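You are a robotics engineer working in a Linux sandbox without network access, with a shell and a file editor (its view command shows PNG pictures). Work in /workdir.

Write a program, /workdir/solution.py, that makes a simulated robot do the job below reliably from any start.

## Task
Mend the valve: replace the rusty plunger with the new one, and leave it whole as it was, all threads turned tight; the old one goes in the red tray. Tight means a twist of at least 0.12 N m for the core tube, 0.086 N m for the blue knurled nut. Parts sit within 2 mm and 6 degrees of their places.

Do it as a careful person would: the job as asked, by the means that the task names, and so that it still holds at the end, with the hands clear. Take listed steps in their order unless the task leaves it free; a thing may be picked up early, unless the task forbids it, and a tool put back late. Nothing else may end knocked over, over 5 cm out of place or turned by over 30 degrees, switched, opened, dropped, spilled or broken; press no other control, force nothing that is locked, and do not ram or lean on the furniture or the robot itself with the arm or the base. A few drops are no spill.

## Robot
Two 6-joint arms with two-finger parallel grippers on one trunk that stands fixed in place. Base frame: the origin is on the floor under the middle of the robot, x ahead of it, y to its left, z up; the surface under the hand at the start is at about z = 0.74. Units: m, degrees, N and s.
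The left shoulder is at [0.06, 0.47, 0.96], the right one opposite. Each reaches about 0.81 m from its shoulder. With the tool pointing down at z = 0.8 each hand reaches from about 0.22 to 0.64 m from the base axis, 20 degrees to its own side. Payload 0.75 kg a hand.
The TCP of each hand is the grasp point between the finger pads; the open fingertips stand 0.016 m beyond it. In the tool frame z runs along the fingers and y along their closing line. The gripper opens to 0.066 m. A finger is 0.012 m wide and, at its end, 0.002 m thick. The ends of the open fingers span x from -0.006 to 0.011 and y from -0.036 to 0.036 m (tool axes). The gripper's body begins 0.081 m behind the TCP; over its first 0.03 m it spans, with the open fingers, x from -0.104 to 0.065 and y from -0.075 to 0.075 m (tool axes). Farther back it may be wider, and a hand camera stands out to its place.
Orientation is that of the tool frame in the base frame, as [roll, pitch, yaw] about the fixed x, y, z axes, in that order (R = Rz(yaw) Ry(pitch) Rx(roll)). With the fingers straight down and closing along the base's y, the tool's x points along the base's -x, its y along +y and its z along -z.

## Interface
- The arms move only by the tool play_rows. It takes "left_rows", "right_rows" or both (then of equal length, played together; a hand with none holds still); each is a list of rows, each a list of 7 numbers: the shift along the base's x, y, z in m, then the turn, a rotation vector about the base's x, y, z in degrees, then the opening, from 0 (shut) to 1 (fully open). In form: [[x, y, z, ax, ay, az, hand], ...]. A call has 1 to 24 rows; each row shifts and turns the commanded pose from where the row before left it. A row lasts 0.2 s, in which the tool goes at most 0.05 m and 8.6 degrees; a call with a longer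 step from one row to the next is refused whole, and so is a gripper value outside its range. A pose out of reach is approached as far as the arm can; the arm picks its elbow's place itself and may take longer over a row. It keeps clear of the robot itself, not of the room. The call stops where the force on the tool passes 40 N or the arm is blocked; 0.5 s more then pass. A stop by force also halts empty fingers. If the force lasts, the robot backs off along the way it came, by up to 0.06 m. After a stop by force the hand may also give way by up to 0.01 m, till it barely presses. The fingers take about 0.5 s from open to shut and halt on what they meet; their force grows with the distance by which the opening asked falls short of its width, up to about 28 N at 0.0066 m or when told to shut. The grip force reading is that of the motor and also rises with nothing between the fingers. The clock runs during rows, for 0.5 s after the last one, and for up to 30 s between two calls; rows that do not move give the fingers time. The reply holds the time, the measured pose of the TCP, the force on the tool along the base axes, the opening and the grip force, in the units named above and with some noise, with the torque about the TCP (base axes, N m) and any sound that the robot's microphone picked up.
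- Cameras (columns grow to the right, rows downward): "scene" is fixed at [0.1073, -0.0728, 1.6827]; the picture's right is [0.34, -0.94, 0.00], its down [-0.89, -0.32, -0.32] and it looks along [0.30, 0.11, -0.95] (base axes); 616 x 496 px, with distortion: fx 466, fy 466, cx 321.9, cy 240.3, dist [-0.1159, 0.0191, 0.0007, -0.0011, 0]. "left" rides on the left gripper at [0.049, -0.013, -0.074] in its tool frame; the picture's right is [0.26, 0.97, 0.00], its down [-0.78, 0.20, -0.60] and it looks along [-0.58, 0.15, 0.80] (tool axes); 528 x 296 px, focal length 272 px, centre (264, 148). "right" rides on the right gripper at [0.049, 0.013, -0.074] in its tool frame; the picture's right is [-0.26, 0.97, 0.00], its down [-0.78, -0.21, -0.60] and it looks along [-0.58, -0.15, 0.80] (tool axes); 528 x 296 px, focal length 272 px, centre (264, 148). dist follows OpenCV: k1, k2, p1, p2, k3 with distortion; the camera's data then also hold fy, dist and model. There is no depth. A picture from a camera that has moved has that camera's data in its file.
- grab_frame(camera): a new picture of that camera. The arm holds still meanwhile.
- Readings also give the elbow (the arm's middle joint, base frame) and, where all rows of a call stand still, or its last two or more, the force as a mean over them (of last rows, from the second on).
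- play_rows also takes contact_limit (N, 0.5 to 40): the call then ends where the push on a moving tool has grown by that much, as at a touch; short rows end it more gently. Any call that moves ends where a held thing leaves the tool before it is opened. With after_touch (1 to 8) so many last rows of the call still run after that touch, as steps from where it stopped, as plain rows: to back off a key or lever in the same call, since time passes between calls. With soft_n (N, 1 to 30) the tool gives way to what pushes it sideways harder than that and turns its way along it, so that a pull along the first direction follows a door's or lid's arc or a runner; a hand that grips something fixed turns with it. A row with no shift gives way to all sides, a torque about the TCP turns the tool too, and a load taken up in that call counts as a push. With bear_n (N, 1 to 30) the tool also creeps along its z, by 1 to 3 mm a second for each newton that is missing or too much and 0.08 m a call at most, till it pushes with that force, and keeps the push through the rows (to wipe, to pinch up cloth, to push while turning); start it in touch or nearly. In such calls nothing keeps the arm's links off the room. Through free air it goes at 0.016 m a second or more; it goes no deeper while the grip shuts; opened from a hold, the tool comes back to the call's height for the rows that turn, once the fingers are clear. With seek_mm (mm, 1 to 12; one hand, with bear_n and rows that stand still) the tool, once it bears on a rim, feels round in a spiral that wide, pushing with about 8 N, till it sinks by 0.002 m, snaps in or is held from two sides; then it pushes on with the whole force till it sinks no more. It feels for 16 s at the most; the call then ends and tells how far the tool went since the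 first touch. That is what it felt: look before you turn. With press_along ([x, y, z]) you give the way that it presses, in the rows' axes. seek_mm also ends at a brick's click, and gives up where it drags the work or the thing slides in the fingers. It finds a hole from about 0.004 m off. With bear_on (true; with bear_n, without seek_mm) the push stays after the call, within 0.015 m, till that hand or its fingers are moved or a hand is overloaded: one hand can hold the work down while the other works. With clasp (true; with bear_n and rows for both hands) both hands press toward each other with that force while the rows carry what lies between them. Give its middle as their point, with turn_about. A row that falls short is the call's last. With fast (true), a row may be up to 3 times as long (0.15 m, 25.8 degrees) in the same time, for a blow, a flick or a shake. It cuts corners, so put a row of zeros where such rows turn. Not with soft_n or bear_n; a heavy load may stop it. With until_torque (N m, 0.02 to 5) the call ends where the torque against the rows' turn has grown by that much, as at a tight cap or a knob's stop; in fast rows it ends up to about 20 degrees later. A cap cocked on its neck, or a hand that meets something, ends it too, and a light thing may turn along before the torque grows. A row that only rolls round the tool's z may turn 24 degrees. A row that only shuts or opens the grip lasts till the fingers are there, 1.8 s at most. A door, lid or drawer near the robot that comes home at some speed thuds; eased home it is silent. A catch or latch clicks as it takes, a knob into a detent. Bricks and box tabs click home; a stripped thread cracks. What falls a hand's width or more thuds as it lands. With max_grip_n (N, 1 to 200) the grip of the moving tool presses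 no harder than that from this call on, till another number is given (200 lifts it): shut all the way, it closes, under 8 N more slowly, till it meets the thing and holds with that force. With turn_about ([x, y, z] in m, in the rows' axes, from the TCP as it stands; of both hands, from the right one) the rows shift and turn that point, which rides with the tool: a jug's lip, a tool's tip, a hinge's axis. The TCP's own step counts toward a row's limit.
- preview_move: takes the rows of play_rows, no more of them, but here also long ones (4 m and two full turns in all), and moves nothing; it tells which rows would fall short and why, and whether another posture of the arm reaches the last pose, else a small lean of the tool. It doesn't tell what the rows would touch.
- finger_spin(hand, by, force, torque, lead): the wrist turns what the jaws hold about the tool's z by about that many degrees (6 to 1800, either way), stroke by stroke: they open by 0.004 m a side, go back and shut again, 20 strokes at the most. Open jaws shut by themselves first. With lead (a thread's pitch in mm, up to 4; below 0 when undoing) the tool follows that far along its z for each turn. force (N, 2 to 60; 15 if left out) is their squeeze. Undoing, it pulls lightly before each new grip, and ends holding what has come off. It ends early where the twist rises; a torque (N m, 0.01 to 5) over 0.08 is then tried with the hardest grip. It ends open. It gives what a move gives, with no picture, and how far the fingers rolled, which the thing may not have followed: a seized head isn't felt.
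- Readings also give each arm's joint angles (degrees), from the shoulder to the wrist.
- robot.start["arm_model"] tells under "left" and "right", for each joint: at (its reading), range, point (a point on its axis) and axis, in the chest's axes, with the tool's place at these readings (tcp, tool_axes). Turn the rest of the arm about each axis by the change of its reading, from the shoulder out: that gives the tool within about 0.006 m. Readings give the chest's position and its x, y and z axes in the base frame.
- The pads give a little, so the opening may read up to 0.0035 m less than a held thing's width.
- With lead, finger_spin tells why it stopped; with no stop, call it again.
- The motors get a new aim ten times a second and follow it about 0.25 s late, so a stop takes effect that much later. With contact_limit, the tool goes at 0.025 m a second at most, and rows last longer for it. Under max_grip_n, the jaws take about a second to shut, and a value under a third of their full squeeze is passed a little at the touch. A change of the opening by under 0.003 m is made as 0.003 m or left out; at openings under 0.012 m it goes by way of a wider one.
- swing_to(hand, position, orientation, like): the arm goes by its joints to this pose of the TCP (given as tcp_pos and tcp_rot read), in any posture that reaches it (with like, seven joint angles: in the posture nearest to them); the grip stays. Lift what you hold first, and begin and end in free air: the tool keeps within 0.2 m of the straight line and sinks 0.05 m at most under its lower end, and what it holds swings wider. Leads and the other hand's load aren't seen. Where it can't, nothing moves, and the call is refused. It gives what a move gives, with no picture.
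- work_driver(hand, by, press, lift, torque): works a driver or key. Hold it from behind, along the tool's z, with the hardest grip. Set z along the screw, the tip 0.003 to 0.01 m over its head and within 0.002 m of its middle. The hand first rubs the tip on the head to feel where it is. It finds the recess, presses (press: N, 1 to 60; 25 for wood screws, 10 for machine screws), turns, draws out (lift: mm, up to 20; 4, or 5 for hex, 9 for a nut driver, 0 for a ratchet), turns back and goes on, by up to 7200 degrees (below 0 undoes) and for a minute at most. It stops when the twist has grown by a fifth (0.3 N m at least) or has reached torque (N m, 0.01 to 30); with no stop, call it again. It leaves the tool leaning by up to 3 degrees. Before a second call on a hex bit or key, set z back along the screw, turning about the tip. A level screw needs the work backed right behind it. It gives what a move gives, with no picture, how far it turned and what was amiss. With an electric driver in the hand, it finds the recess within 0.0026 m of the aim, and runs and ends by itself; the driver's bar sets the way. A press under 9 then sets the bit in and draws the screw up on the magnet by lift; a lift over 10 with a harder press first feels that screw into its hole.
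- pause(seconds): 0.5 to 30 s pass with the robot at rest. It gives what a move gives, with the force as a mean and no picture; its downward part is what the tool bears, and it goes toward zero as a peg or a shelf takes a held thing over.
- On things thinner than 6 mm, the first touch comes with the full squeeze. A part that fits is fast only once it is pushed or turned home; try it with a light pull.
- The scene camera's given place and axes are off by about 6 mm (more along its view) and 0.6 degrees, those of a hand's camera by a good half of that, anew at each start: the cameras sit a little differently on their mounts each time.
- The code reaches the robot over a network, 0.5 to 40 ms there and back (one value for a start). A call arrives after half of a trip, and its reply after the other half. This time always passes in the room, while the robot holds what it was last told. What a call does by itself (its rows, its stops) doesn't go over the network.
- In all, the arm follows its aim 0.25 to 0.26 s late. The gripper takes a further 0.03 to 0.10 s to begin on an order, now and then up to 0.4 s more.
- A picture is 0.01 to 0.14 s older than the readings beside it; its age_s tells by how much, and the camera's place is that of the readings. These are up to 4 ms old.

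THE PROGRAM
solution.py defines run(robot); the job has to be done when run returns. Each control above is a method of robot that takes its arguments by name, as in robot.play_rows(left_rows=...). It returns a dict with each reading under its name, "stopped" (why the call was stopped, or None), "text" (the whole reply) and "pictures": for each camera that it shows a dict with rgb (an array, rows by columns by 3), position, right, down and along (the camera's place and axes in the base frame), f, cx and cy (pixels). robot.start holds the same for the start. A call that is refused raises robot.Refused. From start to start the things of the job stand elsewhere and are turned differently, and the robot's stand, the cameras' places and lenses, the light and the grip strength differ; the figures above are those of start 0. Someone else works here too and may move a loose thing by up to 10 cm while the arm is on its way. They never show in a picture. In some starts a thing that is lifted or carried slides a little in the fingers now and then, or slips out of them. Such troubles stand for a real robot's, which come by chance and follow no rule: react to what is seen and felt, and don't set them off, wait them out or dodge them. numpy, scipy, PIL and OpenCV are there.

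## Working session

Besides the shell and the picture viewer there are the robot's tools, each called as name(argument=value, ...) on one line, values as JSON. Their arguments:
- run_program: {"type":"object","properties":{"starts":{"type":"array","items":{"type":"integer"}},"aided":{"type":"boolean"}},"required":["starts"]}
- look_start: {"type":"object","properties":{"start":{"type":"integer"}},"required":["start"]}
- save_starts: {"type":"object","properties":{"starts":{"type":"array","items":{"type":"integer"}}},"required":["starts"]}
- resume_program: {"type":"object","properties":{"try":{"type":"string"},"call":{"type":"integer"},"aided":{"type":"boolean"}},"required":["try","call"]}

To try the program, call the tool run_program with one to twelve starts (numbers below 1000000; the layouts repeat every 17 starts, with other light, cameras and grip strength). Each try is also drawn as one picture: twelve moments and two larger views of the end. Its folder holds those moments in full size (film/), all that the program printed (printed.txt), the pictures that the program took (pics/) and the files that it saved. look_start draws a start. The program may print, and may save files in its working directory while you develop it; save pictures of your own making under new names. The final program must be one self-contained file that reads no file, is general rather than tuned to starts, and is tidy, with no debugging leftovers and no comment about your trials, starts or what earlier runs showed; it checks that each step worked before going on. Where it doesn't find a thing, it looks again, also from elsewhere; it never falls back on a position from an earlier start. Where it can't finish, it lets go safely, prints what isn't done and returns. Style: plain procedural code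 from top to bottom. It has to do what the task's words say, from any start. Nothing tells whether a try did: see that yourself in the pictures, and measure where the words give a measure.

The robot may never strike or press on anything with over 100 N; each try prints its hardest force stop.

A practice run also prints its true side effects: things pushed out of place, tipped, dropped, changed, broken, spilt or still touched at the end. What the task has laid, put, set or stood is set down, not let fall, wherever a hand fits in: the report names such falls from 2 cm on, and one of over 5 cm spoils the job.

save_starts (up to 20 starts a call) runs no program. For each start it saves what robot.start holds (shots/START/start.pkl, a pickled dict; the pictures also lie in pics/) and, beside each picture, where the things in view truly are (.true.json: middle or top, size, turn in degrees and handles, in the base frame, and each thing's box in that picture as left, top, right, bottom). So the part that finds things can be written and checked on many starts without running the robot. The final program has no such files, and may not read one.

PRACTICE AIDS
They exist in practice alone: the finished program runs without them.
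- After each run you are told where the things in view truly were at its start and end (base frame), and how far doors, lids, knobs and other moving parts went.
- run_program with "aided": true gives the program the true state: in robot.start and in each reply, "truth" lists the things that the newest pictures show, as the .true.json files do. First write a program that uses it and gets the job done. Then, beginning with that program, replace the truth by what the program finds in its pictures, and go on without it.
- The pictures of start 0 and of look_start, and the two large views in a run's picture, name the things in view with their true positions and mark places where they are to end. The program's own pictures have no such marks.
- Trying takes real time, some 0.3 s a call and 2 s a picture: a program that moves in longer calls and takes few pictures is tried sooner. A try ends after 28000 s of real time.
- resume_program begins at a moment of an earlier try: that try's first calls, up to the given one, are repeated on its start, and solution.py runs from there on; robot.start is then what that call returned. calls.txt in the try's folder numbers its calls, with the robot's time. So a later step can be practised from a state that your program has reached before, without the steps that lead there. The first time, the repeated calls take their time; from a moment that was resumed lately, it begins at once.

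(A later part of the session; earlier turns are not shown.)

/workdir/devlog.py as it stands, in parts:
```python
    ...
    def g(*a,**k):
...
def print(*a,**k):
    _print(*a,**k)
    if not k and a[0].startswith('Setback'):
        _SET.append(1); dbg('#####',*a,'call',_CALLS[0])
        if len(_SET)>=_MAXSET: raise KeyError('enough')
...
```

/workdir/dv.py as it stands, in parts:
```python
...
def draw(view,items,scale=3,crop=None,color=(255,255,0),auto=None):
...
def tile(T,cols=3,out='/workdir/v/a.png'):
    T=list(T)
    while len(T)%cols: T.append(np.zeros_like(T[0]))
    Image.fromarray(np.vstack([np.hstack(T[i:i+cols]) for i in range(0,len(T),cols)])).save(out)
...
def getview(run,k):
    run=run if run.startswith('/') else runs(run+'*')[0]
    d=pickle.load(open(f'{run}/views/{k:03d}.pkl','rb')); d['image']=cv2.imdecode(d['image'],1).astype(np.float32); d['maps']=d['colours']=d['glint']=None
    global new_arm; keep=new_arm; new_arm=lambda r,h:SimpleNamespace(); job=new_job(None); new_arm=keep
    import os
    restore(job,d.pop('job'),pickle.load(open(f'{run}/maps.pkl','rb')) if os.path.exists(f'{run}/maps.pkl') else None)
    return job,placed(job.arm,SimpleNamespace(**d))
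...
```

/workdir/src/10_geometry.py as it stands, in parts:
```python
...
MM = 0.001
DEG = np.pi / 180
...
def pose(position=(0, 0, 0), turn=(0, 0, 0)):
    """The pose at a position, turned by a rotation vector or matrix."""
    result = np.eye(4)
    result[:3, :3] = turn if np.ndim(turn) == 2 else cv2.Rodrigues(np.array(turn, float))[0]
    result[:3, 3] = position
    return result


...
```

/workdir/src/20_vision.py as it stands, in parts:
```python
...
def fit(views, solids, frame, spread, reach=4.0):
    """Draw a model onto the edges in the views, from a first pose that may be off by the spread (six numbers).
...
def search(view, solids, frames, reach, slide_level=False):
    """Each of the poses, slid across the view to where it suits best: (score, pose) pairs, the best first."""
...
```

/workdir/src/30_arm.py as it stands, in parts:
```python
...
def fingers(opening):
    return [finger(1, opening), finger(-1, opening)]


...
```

```bash
cd /workdir && cat > t54.py <<'E'
from dv import *
for run in ('046_start57','046_start58','045_start41'):
    job,v=getview(run,14); arm=job.arm; g=arm.given_mount; T=[]
    for k in (0,1,2,4,6):
        j0,v0=getview(run,k); local=SimpleNamespace(**{**vars(v0),'camera':g,'blockers':[]}); model=fingers(v0.opening)
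        gs=search(local,model,[pose(g[:3,2]*depth) for depth in np.arange(-18,19,2)*MM],55); fs=[fit([local],model,x[1],[4*MM]*3+[.3*DEG]*3,3) for x in gs[:6]]
        print(run,k,' | '.join('%.2f>%.2f %.1f'%(x[0],f.score,-(g[:3,:3].T@f.pose[:3,3])[2]*1e3) for x,f in zip(gs,fs)))
        if k in (0,2): T.append(draw(local,[(model,fs[0].pose)],scale=1.8,color=(255,0,0)))
    if run.endswith('57'): tile(T,2)
E
python t54.py
```

```text
046_start57 0 0.77>0.76 13.2 | 0.71>0.90 6.5 | 0.61>0.76 13.2 | 0.54>0.67 2.5 | 0.52>0.65 1.5 | 0.52>0.76 13.2
046_start57 1 0.78>0.75 13.1 | 0.71>0.91 6.5 | 0.61>0.75 13.1 | 0.53>0.91 6.5 | 0.52>0.75 13.1 | 0.50>0.61 0.5
046_start57 2 0.78>0.76 13.1 | 0.71>0.92 6.5 | 0.61>0.76 13.1 | 0.56>0.92 6.5 | 0.51>0.76 13.2 | 0.50>0.57 -0.7
046_start57 4 0.78>0.69 12.9 | 0.72>0.91 6.5 | 0.61>0.69 12.9 | 0.53>0.91 6.5 | 0.51>0.69 12.9 | 0.49>0.63 2.3
046_start57 6 0.76>0.73 13.1 | 0.69>0.91 6.5 | 0.61>0.73 13.1 | 0.51>0.64 3.6 | 0.49>0.58 -0.2 | 0.49>0.73 13.1
046_start58 0 0.74>0.89 -10.7 | 0.65>0.89 -10.7 | 0.65>0.89 -10.8 | 0.53>0.90 -10.7 | 0.52>0.89 -10.8 | 0.48>0.64 -2.8
046_start58 1 0.80>0.91 -10.5 | 0.70>0.92 -10.4 | 0.69>0.92 -10.5 | 0.57>0.92 -10.5 | 0.55>0.92 -10.3 | 0.53>0.92 -10.6
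046_start58 2 0.81>0.92 -10.4 | 0.71>0.92 -10.5 | 0.70>0.91 -10.6 | 0.56>0.92 -10.5 | 0.55>0.92 -10.4 | 0.52>0.91 -10.7
046_start58 4 0.79>0.91 -10.5 | 0.69>0.92 -10.5 | 0.69>0.91 -10.5 | 0.55>0.92 -10.5 | 0.53>0.91 -10.4 | 0.52>0.92 -10.5
046_start58 6 0.78>0.91 -10.5 | 0.68>0.90 -10.6 | 0.68>0.91 -10.5 | 0.54>0.90 -10.6 | 0.54>0.91 -10.4 | 0.51>0.90 -10.7
045_start41 0 0.70>0.85 -2.7 | 0.66>0.79 3.8 | 0.56>0.86 -2.8 | 0.54>0.79 3.8 | 0.54>0.78 3.8 | 0.50>0.78 3.8
045_start41 1 0.79>0.91 -2.5 | 0.77>0.80 3.9 | 0.62>0.91 -2.5 | 0.59>0.80 3.9 | 0.57>0.67 -7.7 | 0.57>0.80 3.9
045_start41 2 0.78>0.92 -2.5 | 0.77>0.80 3.8 | 0.61>0.92 -2.5 | 0.59>0.80 3.8 | 0.56>0.80 3.8 | 0.55>0.74 -3.3
045_start41 4 0.78>0.91 -2.5 | 0.76>0.73 3.6 | 0.61>0.91 -2.5 | 0.57>0.74 3.6 | 0.55>0.75 -3.4 | 0.51>0.61 -9.6
045_start41 6 0.72>0.89 -2.5 | 0.72>0.77 3.8 | 0.56>0.77 3.8 | 0.55>0.88 -2.6 | 0.51>0.77 3.8 | 0.50>0.65 -8.1
```

View /workdir/v/a.png

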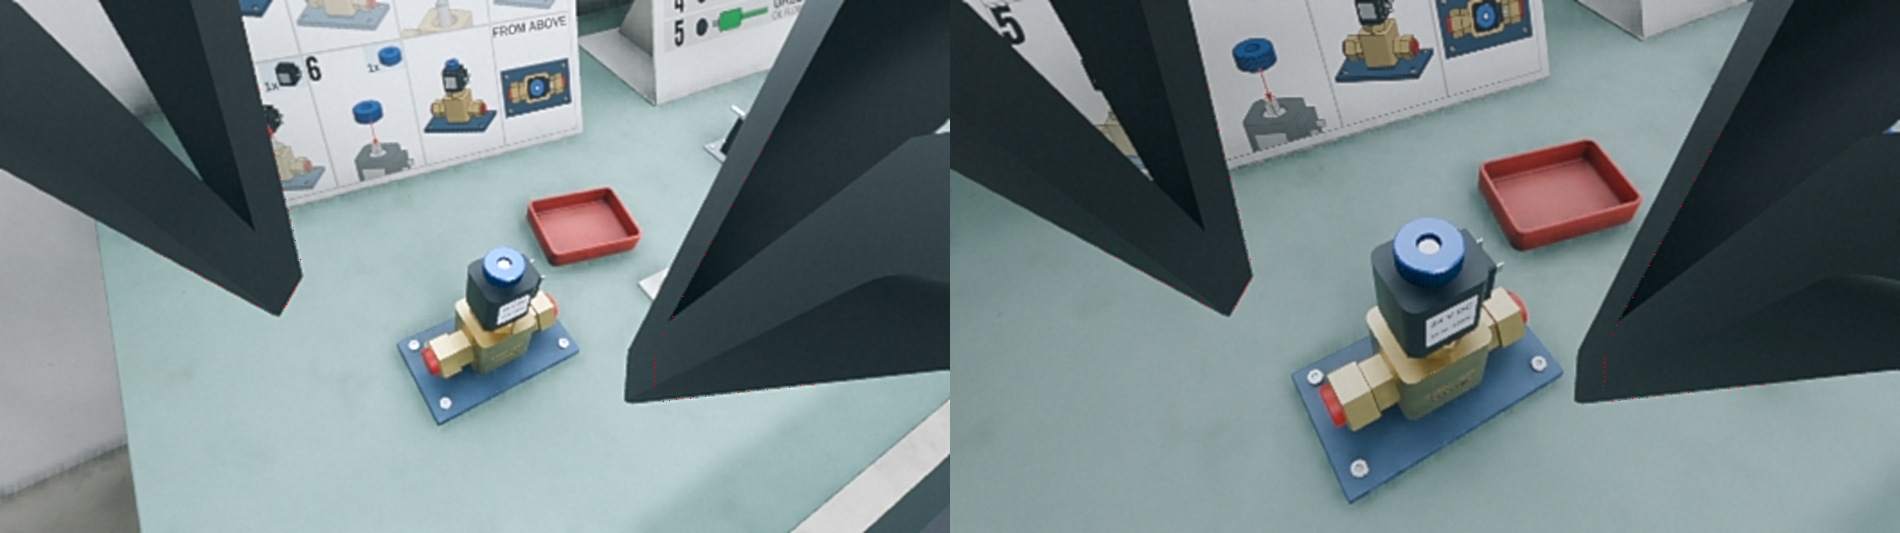

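```bash
cd /workdir && ls && wc -l src/* && cat build.py && cat sub.py
```

```text
an1.py
an2.py
an3.py
ba0.pkl
ba0.py
build.py
cal.pkl
cases.pkl
dev.py
devlog.py
drops.py
dv.py
e.py
fing.py
lg.sh
mkcases.py
mont.py
pics
runs
sb.sh
shots
solution.py
src
src_036
src_037
start0
sub.py
t1.py
t10.py
t11.py
t12.py
t13.py
t14.py
t15.py
t16.py
t17.py
t18.py
t19.py
t2.pkl
t2.py
t20.py
t21.py
t22.py
t23.py
t24.py
t25.py
t26.py
t27.py
t28.py
t29.py
t3.py
t30.py
t31.py
t32.py
t33.py
t34.py
t35.py
t36.py
t37.py
t38.py
t39.py
t4.py
t40.py
t41.py
t42.py
t43.py
t44.py
t45.py
t46.py
t47.py
t48.py
t49.py
t5.py
t50.py
t51.py
t52.py
t53.py
t54.py
t6.py
t7.py
t8.py
t9.py
tw.py
v
x1.py
x2.py
x3.py
x4.py
x5.py
x6.py
x7.py
x8.py
xc.py
  159 src/10_geometry.py
   61 src/15_models.py
  180 src/20_vision.py
  337 src/30_arm.py
  259 src/40_bench.py
  253 src/50_finding.py
  300 src/60_handling.py
  110 src/70_threads.py
  133 src/80_job.py
 1792 total
import glob,sys
s=''.join(open(f).read() for f in sorted(glob.glob('/workdir/src/[0-8]*.py')))
for f in sys.argv[1:]: s+='\n\n'+open(f).read()
open('/workdir/solution.py','w').write(s.rstrip()+'\n')
def sub(f,a,b):
    import glob
    f=glob.glob(f'/workdir/src/{f}*')[0] if not f.endswith('.py') else f
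    s=open(f).read(); assert s.count(a)==1,(f,a,s.count(a)); open(f,'w').write(s.replace(a,b))
def cut(f,a,b,new):
    import glob
    f=glob.glob(f'/workdir/src/{f}*')[0]; s=open(f).read(); i=s.index(a); j=s.index(b,i) if b else len(s); open(f,'w').write(s[:i]+new+s[j:])
```

```bash
cd /workdir && cat src/0*.py src/10*.py src/15*.py
```

```text
"""Mend the solenoid valve: strip it, bin the rusty plunger, fit the new one and rebuild it.

Lengths are in m and angles in radians unless a name says otherwise. A pose is a 4 x 4 matrix.
"""
from types import SimpleNamespace

import cv2
import numpy as np
from scipy.optimize import least_squares
from scipy.spatial import ConvexHull
from scipy.spatial.transform import Rotation

MM = 0.001
DEG = np.pi / 180
X, Y, Z = np.eye(3)
TABLE = 0.74  # about; the valve's sightings refine it


class Setback(Exception):
    """A step has not worked, and has to be done afresh."""


# ---------------------------------------------------------------- poses

def unit(v):
    return v / np.maximum(np.linalg.norm(v, axis=-1, keepdims=True), 1e-12)


def pose(position=(0, 0, 0), turn=(0, 0, 0)):
    """The pose at a position, turned by a rotation vector or matrix."""
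    result = np.eye(4)
    result[:3, :3] = turn if np.ndim(turn) == 2 else cv2.Rodrigues(np.array(turn, float))[0]
    result[:3, 3] = position
    return result


def inverse(frame):
    return pose(-frame[:3, :3].T @ frame[:3, 3], frame[:3, :3].T)


def place(frame, points):
    return np.asarray(points) @ frame[:3, :3].T + frame[:3, 3]


def nudged(frame, step):
    """The frame shifted by step[:3] and turned about its own origin by step[3:], in outer axes."""
    return pose(frame[:3, 3] + step[:3], pose(turn=step[3:])[:3, :3] @ frame[:3, :3])


def shifted(frame, shift):
    return pose(frame[:3, 3] + shift, frame[:3, :3])


def step_between(start, end):
    """The step that nudges one pose into another."""
    turn = Rotation.from_matrix(end[:3, :3] @ start[:3, :3].T).as_rotvec()
    return np.r_[end[:3, 3] - start[:3, 3], turn]


def heading(vector):
    return np.arctan2(vector[1], vector[0])


def level(angle):
    return np.array([np.cos(angle), np.sin(angle), 0.0])


def wrapped(angle):
    return (angle + np.pi) % (2 * np.pi) - np.pi


# ---------------------------------------------------------------- solids

def polygon(across, sides=32):
    """A regular outline, given by its width across the flats; with many sides, a circle."""
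    angles = (np.arange(sides) + 0.5) * 2 * np.pi / sides
    return np.c_[np.cos(angles), np.sin(angles)] * across / 2 / np.cos(np.pi / sides)


def rectangle(length, width, radius=0.0):
    corners = np.array([[1, 1], [-1, 1], [-1, -1], [1, -1]]) * [length / 2 - radius, width / 2 - radius]
    if not radius:
        return corners
    angles = (np.arange(4)[:, None] + np.linspace(0, 1, 6)) * np.pi / 2
    return (corners[:, None] + radius * np.stack([np.cos(angles), np.sin(angles)], -1)).reshape(-1, 2)


def hull(points):
    """A convex solid that can hide things but has no edges to be fitted."""
    planes = np.unique(ConvexHull(points).equations.round(7), axis=0)
    return SimpleNamespace(corners=np.array(points), planes=planes, backdrop=False)


def prism(outline, bottom, top, frame=np.eye(4), bore=None, rims=(0, 1)):
    """A convex outline drawn out along z, in mm, with the rim of a bore on its ends."""
    outline, ends = np.array(outline) * MM, np.array([bottom, top]) * MM
    solid = hull(place(frame, [[*corner, z] for corner in outline for z in ends]))
    solid.outline, solid.ends, solid.frame, solid.rims = outline, ends, frame, rims
    solid.bore = bore
    return solid


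def moved(solids, frame):
    """The solids, as things that hide others, at a pose."""
    back = inverse(frame)
    return [SimpleNamespace(corners=place(frame, solid.corners), planes=solid.planes @ back, backdrop=solid.backdrop)
            for solid in solids]


def hidden(points, eye, solids, margin):
    """Which points lie behind one of the solids, each grown by the margin."""
    covered = np.zeros(len(points), bool)
    for solid in solids:
        start = solid.planes[:, :3] @ eye + solid.planes[:, 3] - margin
        slope = (points - eye) @ solid.planes[:, :3].T
        crossing = -start / np.where(abs(slope) < 1e-12, 1e-12, slope)
        enter = np.where(slope < 0, crossing, 0).max(1)
        leave = np.where(slope >= 0, crossing, 1).min(1)
        covered |= enter < np.minimum(leave, 1)
    return covered


def rim_samples(outline, spacing):
    """Points along an outline, with its direction and the number of the side at each."""
    sides = np.roll(outline, -1, 0) - outline
    lengths = np.linalg.norm(sides, axis=1)
    count = max(8, int(lengths.sum() / spacing))
    along = (np.arange(count) + 0.5) * lengths.sum() / count
    side = np.searchsorted(np.cumsum(lengths), along)
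    part = (along - np.cumsum(lengths)[side]) / lengths[side] + 1
    return outline[side] + sides[side] * part[:, None], unit(sides)[side], side


def prism_edges(solid, eye, spacing):
    """Points and directions of the edges that a prism turns to the eye."""
    eye = place(inverse(solid.frame), eye)
    sides = unit(np.roll(solid.outline, -1, 0) - solid.outline)
    facing = ((eye[:2] - solid.outline) * np.c_[sides[:, 1], -sides[:, 0]]).sum(1) > 0
    points, directions = [np.zeros((0, 3))], [np.zeros((0, 3))]
    for end in solid.rims:
        z = solid.ends[end]
        face_seen = (eye[2] > z) == bool(end)
        rim, tangent, side = rim_samples(solid.outline, spacing)
        rims = [(rim[facing[side] | face_seen], tangent[facing[side] | face_seen])]
        if face_seen and solid.bore is not None:
            rims.append(rim_samples(polygon(solid.bore * MM), spacing)[:2])
        for rim, tangent in rims:
            points.append(np.c_[rim, np.full(len(rim), z)])
            directions.append(np.c_[tangent, np.zeros(len(rim))])
    sharp = (sides * np.roll(sides, 1, 0)).sum(1) < 0.8
    before = np.roll(facing, 1)
    count = max(1, int(np.ptp(solid.ends) / spacing))
    heights = solid.ends[0] + (np.arange(count) + 0.5) * np.ptp(solid.ends) / count
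    for corner in solid.outline[(facing != before) | (sharp & facing)]:
        points.append(np.c_[np.tile(corner, (count, 1)), heights])
        directions.append(np.tile(Z, (count, 1)))
    return place(solid.frame, np.concatenate(points)), np.concatenate(directions) @ solid.frame[:3, :3].T


# ---------------------------------------------------------------- the parts, each with its origin under its axis

def port(side):
    frame = pose([0, 0, 30.5 * MM], Y * side * np.pi / 2)
    return [prism(polygon(26, 6), 25, 38, frame, rims=[0]), prism(polygon(30, 6), 38, 54, frame),
            prism(polygon(22), 54, 60, frame)]


def backdrop(solids):
    """Mark solids as ones that other things may rest on and show against."""
    for solid in solids:
        solid.backdrop = True
    return solids


def tray():
    """The tray's outlines, which are solid only in its floor, and its four walls."""
    outlines = [prism(rectangle(100, 76, 10), 0, 24), prism(rectangle(94, 70, 7), 23.8, 24, rims=[1])]
    for outline in outlines:
        outline.planes = prism(rectangle(98, 74, 10), 0, 4).planes
    walls = [rectangle(2.5, 62) + [side * 48.5, 0] for side in (1, -1)]
    walls += [rectangle(86, 2.5) + [0, side * 36.5] for side in (1, -1)]
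    return backdrop(outlines + [hull(prism(wall, 0, 23.5).corners) for wall in walls])


PLATE = backdrop([prism(rectangle(140, 80), 0, 7.5)])
BODY = ([prism(rectangle(50, 46, 6), 8, 62, bore=27.5)] + PLATE + port(1) + port(-1)
        + [prism(polygon(8.5), 8, 10.7, pose([x * MM, y * MM, 0]), rims=[1]) for x in (-59, 59) for y in (-29, 29)])
NUT = [prism(polygon(28), 2.4, 12.2), prism(polygon(26.5), 12.2, 13.1, bore=10.3, rims=[1]),
       prism(polygon(19.9), 0, 2.4, bore=11.3, rims=[0])]
COIL = [prism(rectangle(38.5, 38.5, 7), 0, 39, bore=19), prism(rectangle(7, 26) + [22.5, 0], 7.5, 34),
        prism(rectangle(24, 23) + [0, 20], 19.2, 19.3, pose(turn=X * np.pi / 2), rims=[1])]  # body, connector, label
TUBE = [prism(polygon(17.6), 18, 56), prism(polygon(9.8), 56, 66.7, rims=[1]), prism(polygon(36, 6), 7, 18),
        prism(polygon(26), 0, 6.8, rims=[0])]
SPRING = [prism(polygon(12.1), 0, 16, bore=9.2)]
PLUNGER = [prism(polygon(13.5), 11.4, 37.7), prism(polygon(8.6), 37.8, 44.6, rims=[1]), prism(polygon(13.5), 0, 11.4)]
TRAY = tray()
HOLDER = [prism(rectangle(48, 48), 0, 4), prism(polygon(27), 4, 19, bore=14.5)]
PLATFORM = hull([[x, y, z] for x in (-0.2, 0.185) for y in (-0.62, 0.62) for z in (0.78, 0.85)])  # the arms' own base


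def stacked(solids, frame):
    """The solids of a part as they sit at a pose in another part's frame."""
    return [prism(s.outline / MM, *(s.ends / MM), frame @ s.frame, s.bore, s.rims) for s in solids]


def finger(side, opening, shape=(3.6, 5.0, 0.35, 0.095, 0.2, 0.45, 0.0)):
    """One finger in the tool's frame, with the three edges of its outline round the tip."""
    middle, half, far_x, far_y, near_x, near_y, thick = shape
    flip, out = np.array([1, side, 1]) * MM, np.array([0, opening / 2 / MM, 0])
    far, near = np.array([middle - half, 0, 16]), np.array([middle + half, thick, 16])
    up_far, up_near = np.array([-far_x, far_y, -1]), np.array([near_x, near_y, -1])
    solid = hull((np.array([far, near, near + [0, 0.5, 0], far + 75 * up_far, far + 75 * up_far + [0, 22, 0],
                            near + 75 * up_near, near + 75 * up_near * [1, 0.2, 1]]) + out) * flip)
    lines = [(far + 3 * up_far, far + 36 * up_far, 18), (near + 2 * up_near, near + 24 * up_near, 18),
             (0.8 * far + 0.2 * near, 0.2 * far + 0.8 * near, 8)]
    solid.wires = (np.concatenate([(np.linspace(a, b, n) + out) * flip for a, b, n in lines]),
                   np.concatenate([np.tile(unit((b - a) * flip), (n, 1)) for a, b, n in lines]))
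    return solid

cat: 'src/0*.py': No such file or directory
```

```bash
cd /workdir && cat src/20*.py
```

```text
# ---------------------------------------------------------------- fitting solids to pictures

EDGE_STEP = 14.0  # the step in colour that counts as half an edge


def project(view, points):
    """Pixel positions of points; those behind the camera land far outside the picture."""
    local = place(inverse(view.camera), points)
    flat = local[..., :2] / np.maximum(local[..., 2:], 1e-3)
    return flat * view.focal + view.centre


def sight_lines(view, pixels):
    flat = (np.asarray(pixels, float) - view.centre) / view.focal
    return unit(np.concatenate([flat, np.ones_like(flat[..., :1])], -1) @ view.camera[:3, :3].T)


def on_plane(view, pixels, height):
    """Where the sight lines of pixels meet a level plane."""
    lines, eye = sight_lines(view, pixels), view.camera[:3, 3]
    return eye + lines * (height - eye[2]) / np.minimum(lines[..., 2:], -1e-3)


def in_picture(view, pixels, border=3):
    size = np.array(view.image.shape[1::-1])
    return np.all((pixels >= border) & (pixels <= size - 1 - border), axis=-1)


def sample(image, pixels):
    """The image at a two-dimensional array of pixel positions."""
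    return cv2.remap(image, pixels.astype(np.float32), None, cv2.INTER_LINEAR, borderMode=cv2.BORDER_REPLICATE)


def visible_edges(view, solids, frame, spacing_px=4):
    """Edge points of a model that show in a view: in the model's frame, as pixels, and their pixel normals."""
    eye = place(inverse(frame), view.camera[:3, 3])
    spacing = spacing_px * np.linalg.norm(eye - solids[0].corners.mean(0)) / view.focal
    edges = [prism_edges(solid, eye, spacing) for solid in solids if hasattr(solid, "outline")]
    edges += [solid.wires for solid in solids if hasattr(solid, "wires")]
    points, directions = (np.concatenate(part) for part in zip(*edges))
    pixels = project(view, place(frame, points))
    tangent = unit(project(view, place(frame, points + 1e-4 * directions)) - pixels)
    seen = in_picture(view, pixels) & ~hidden(points, eye, solids, -0.2 * MM)
    seen &= ~hidden(place(frame, points), view.camera[:3, 3], view.blockers, 0.4 * MM)
    return points[seen], pixels[seen], np.c_[-tangent[:, 1], tangent[:, 0]][seen]


def edge_peaks(view, pixels, normals, reach):
    """Offsets and strengths (0 to 1) of the colour edges that cross each normal."""
    offsets = np.arange(-reach - 1.5, reach + 1.6, 0.5)
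    lines = pixels[:, None] + normals[:, None] * offsets[:, None]
    aside = np.c_[normals[:, 1], -normals[:, 0]][:, None]
    profile = sum(sample(view.image, lines + k * aside) for k in (-1, 0, 1)) / 3
    slope = np.linalg.norm(profile[:, 3:] - profile[:, :-3], axis=2)
    left, middle, right = slope[:, :-2], slope[:, 1:-1], slope[:, 2:]
    fine = 0.25 * (left - right) / np.minimum(left - 2 * middle + right, -1e-6)
    strength = np.where((middle > left) & (middle >= right), middle ** 2 / (middle ** 2 + EDGE_STEP ** 2), 0)
    return offsets[2:-3] + 0.25 + np.clip(fine, -0.5, 0.5), strength


def pixel_rates(view, points, normals, origin):
    """How each point's pixel moves along its normal with a step of the model about its origin."""
    local = place(inverse(view.camera), points)
    rate = np.c_[normals, -(normals * local[:, :2]).sum(1) / local[:, 2]] * view.focal / local[:, 2:]
    rate = rate @ view.camera[:3, :3].T
    return np.c_[rate, np.cross(points - origin, rate)]


def fit(views, solids, frame, spread, reach=4.0):
    """Draw a model onto the edges in the views, from a first pose that may be off by the spread (six numbers).

    Gives the pose, the share of the edges that were found, and the information matrix of the pose.
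    """
    first, prior = frame, np.diag(1 / np.square(spread))
    for width in np.geomspace(reach, 0.7, 7):
        information, pull, found = np.zeros((6, 6)), np.zeros(6), [np.zeros(0)]
        for view in views:
            points, pixels, normals = visible_edges(view, solids, frame)
            if len(points) < 4:
                continue
            offsets, strength = edge_peaks(view, pixels, normals, 2.5 * width)
            weights = strength * np.exp(-0.5 * (offsets / width) ** 2)
            total = weights.sum(1)
            trust = total / (total + 0.25) / (1 + width ** 2)
            rates = pixel_rates(view, place(frame, points), normals, frame[:3, 3])
            information += (rates.T * trust) @ rates
            pull += rates.T @ (trust * (weights * offsets).sum(1) / np.maximum(total, 1e-9))
            found.append(weights.max(1))
        frame = nudged(frame, 1.3 * np.linalg.solve(information + prior, pull - prior @ step_between(first, frame)))
    found = np.concatenate(found)
    return SimpleNamespace(pose=frame, score=found.sum() / max(len(found), 40), information=information,
                           count=len(found))


def edge_maps(view):
    """For eight directions, how strongly the picture has an edge across that direction near each pixel."""
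    if view.maps is None:
        smooth = cv2.GaussianBlur(view.image, (0, 0), 0.8)
        across, down = (cv2.Sobel(smooth, -1, *order) / 4 for order in ((1, 0), (0, 1)))
        slopes = [np.linalg.norm(across * np.cos(a) + down * np.sin(a), axis=2) for a in np.arange(8) * np.pi / 8]
        maps = [np.maximum(slopes[k] - 1.5 * slopes[(k + 4) % 8], 0) for k in range(8)]
        view.maps = np.array([cv2.GaussianBlur(m ** 2 / (m ** 2 + EDGE_STEP ** 2), (0, 0), 1.2) for m in maps],
                             np.float32)
    return view.maps


def best_shift(view, solids, frame, reach):
    """Slide a model's edges over the picture: the best score, and the pixel shift that gives it.

    A thing that mirrors shows false edges, and the table in its sides; there its top is laid over the view's glint too.
    """
    _, pixels, normals = visible_edges(view, solids, frame)
    maps = np.pad(edge_maps(view), ((0, 0), (reach, reach), (reach, reach)))
    bins = np.round(np.arctan2(normals[:, 1], normals[:, 0]) / (np.pi / 8)).astype(int) % 8
    size = 2 * reach + 1
    total = np.zeros((size, size))
    for k, (column, row) in zip(bins, np.round(pixels).astype(int)):
        total += maps[k, row:row + size, column:column + size] / max(len(pixels), 20)
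    if view.glint is not None:
        corners = place(frame, np.concatenate([solid.corners for solid in solids]))
        top = silhouette(view, [SimpleNamespace(corners=corners[corners[:, 2] > corners[:, 2].max() - 8 * MM])])
        glint = np.pad(view.glint.astype(np.float32), reach, constant_values=0.3)
        total += 0.8 * cv2.matchTemplate(glint, top.astype(np.float32), cv2.TM_CCORR) / (top.sum() + 1)
    row, column = np.unravel_index(total.argmax(), total.shape)
    return total.max(), np.array([column, row]) - reach


def search(view, solids, frames, reach, slide_level=False):
    """Each of the poses, slid across the view to where it suits best: (score, pose) pairs, the best first."""
    results = []
    for frame in frames:
        score, shift = best_shift(view, solids, frame, reach)
        middle = place(frame, solids[0].corners.mean(0))
        pixel, eye = project(view, middle) + shift, view.camera[:3, 3]
        if slide_level:
            there = on_plane(view, pixel, middle[2])
        else:
            there = eye + sight_lines(view, pixel) * np.linalg.norm(middle - eye)
        results.append((score, shifted(frame, there - middle)))
    return sorted(results, key=lambda result: -result[0])


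def match(view, solids, frames, reach, spread, slide_level=True):
    """Search from several poses and fit the most promising: the best fit."""
    guesses = [frame for _, frame in search(view, solids, frames, reach, slide_level)[:3]]
    rough = max((fit([view], solids, guess, spread, 5) for guess in guesses), key=lambda found: found.score)
    return fit([view], solids, rough.pose, np.array(spread) / 2, 2.5)


def colours(view):
    """For each pixel, as logarithms: red and blue against green, lightness, and lightness against the surroundings."""
    if view.colours is None:
        red, green, blue = np.moveaxis(np.log(cv2.GaussianBlur(view.image, (0, 0), 1.0) + 8), 2, 0)
        around = np.log(cv2.medianBlur(view.image[..., 1].astype(np.uint8), 31) + np.float32(8))
        view.colours = np.dstack([red - green, blue - green, green, green - around])
    return view.colours


def filled_red(image):
    """The picture's redness with narrow gaps filled, which leaves a spring's outline without its many turns."""
    disc = cv2.getStructuringElement(cv2.MORPH_ELLIPSE, (9, 9))
    return np.dstack([cv2.morphologyEx(image[..., 0] - image[..., 1], cv2.MORPH_CLOSE, disc)] * 3)


def silhouette(view, solids, grow=0):
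    """The pixels that placed solids cover, grown by some pixels."""
    mask = np.zeros(view.image.shape[:2], np.uint8)
    for solid in solids:
        if (place(inverse(view.camera), solid.corners)[:, 2] > 2 * MM).all():
            outline = np.clip(project(view, solid.corners), -5000, 5000).round().astype(np.int32)
            cv2.fillConvexPoly(mask, cv2.convexHull(outline), 1)
    return cv2.dilate(mask, np.ones((2 * grow + 1, 2 * grow + 1))) > 0


def patches(mask, gap):
    """The areas and middles of a mask's patches, rid of specks and joined over gaps, the largest first."""
    mask = cv2.morphologyEx(mask.astype(np.uint8), cv2.MORPH_OPEN, np.ones((3, 3)))
    mask = cv2.morphologyEx(mask, cv2.MORPH_CLOSE, np.ones((gap, gap)))
    _, _, stats, middles = cv2.connectedComponentsWithStats(mask)
    return sorted(zip(stats[1:, cv2.CC_STAT_AREA], middles[1:]), key=lambda patch: -patch[0])
```

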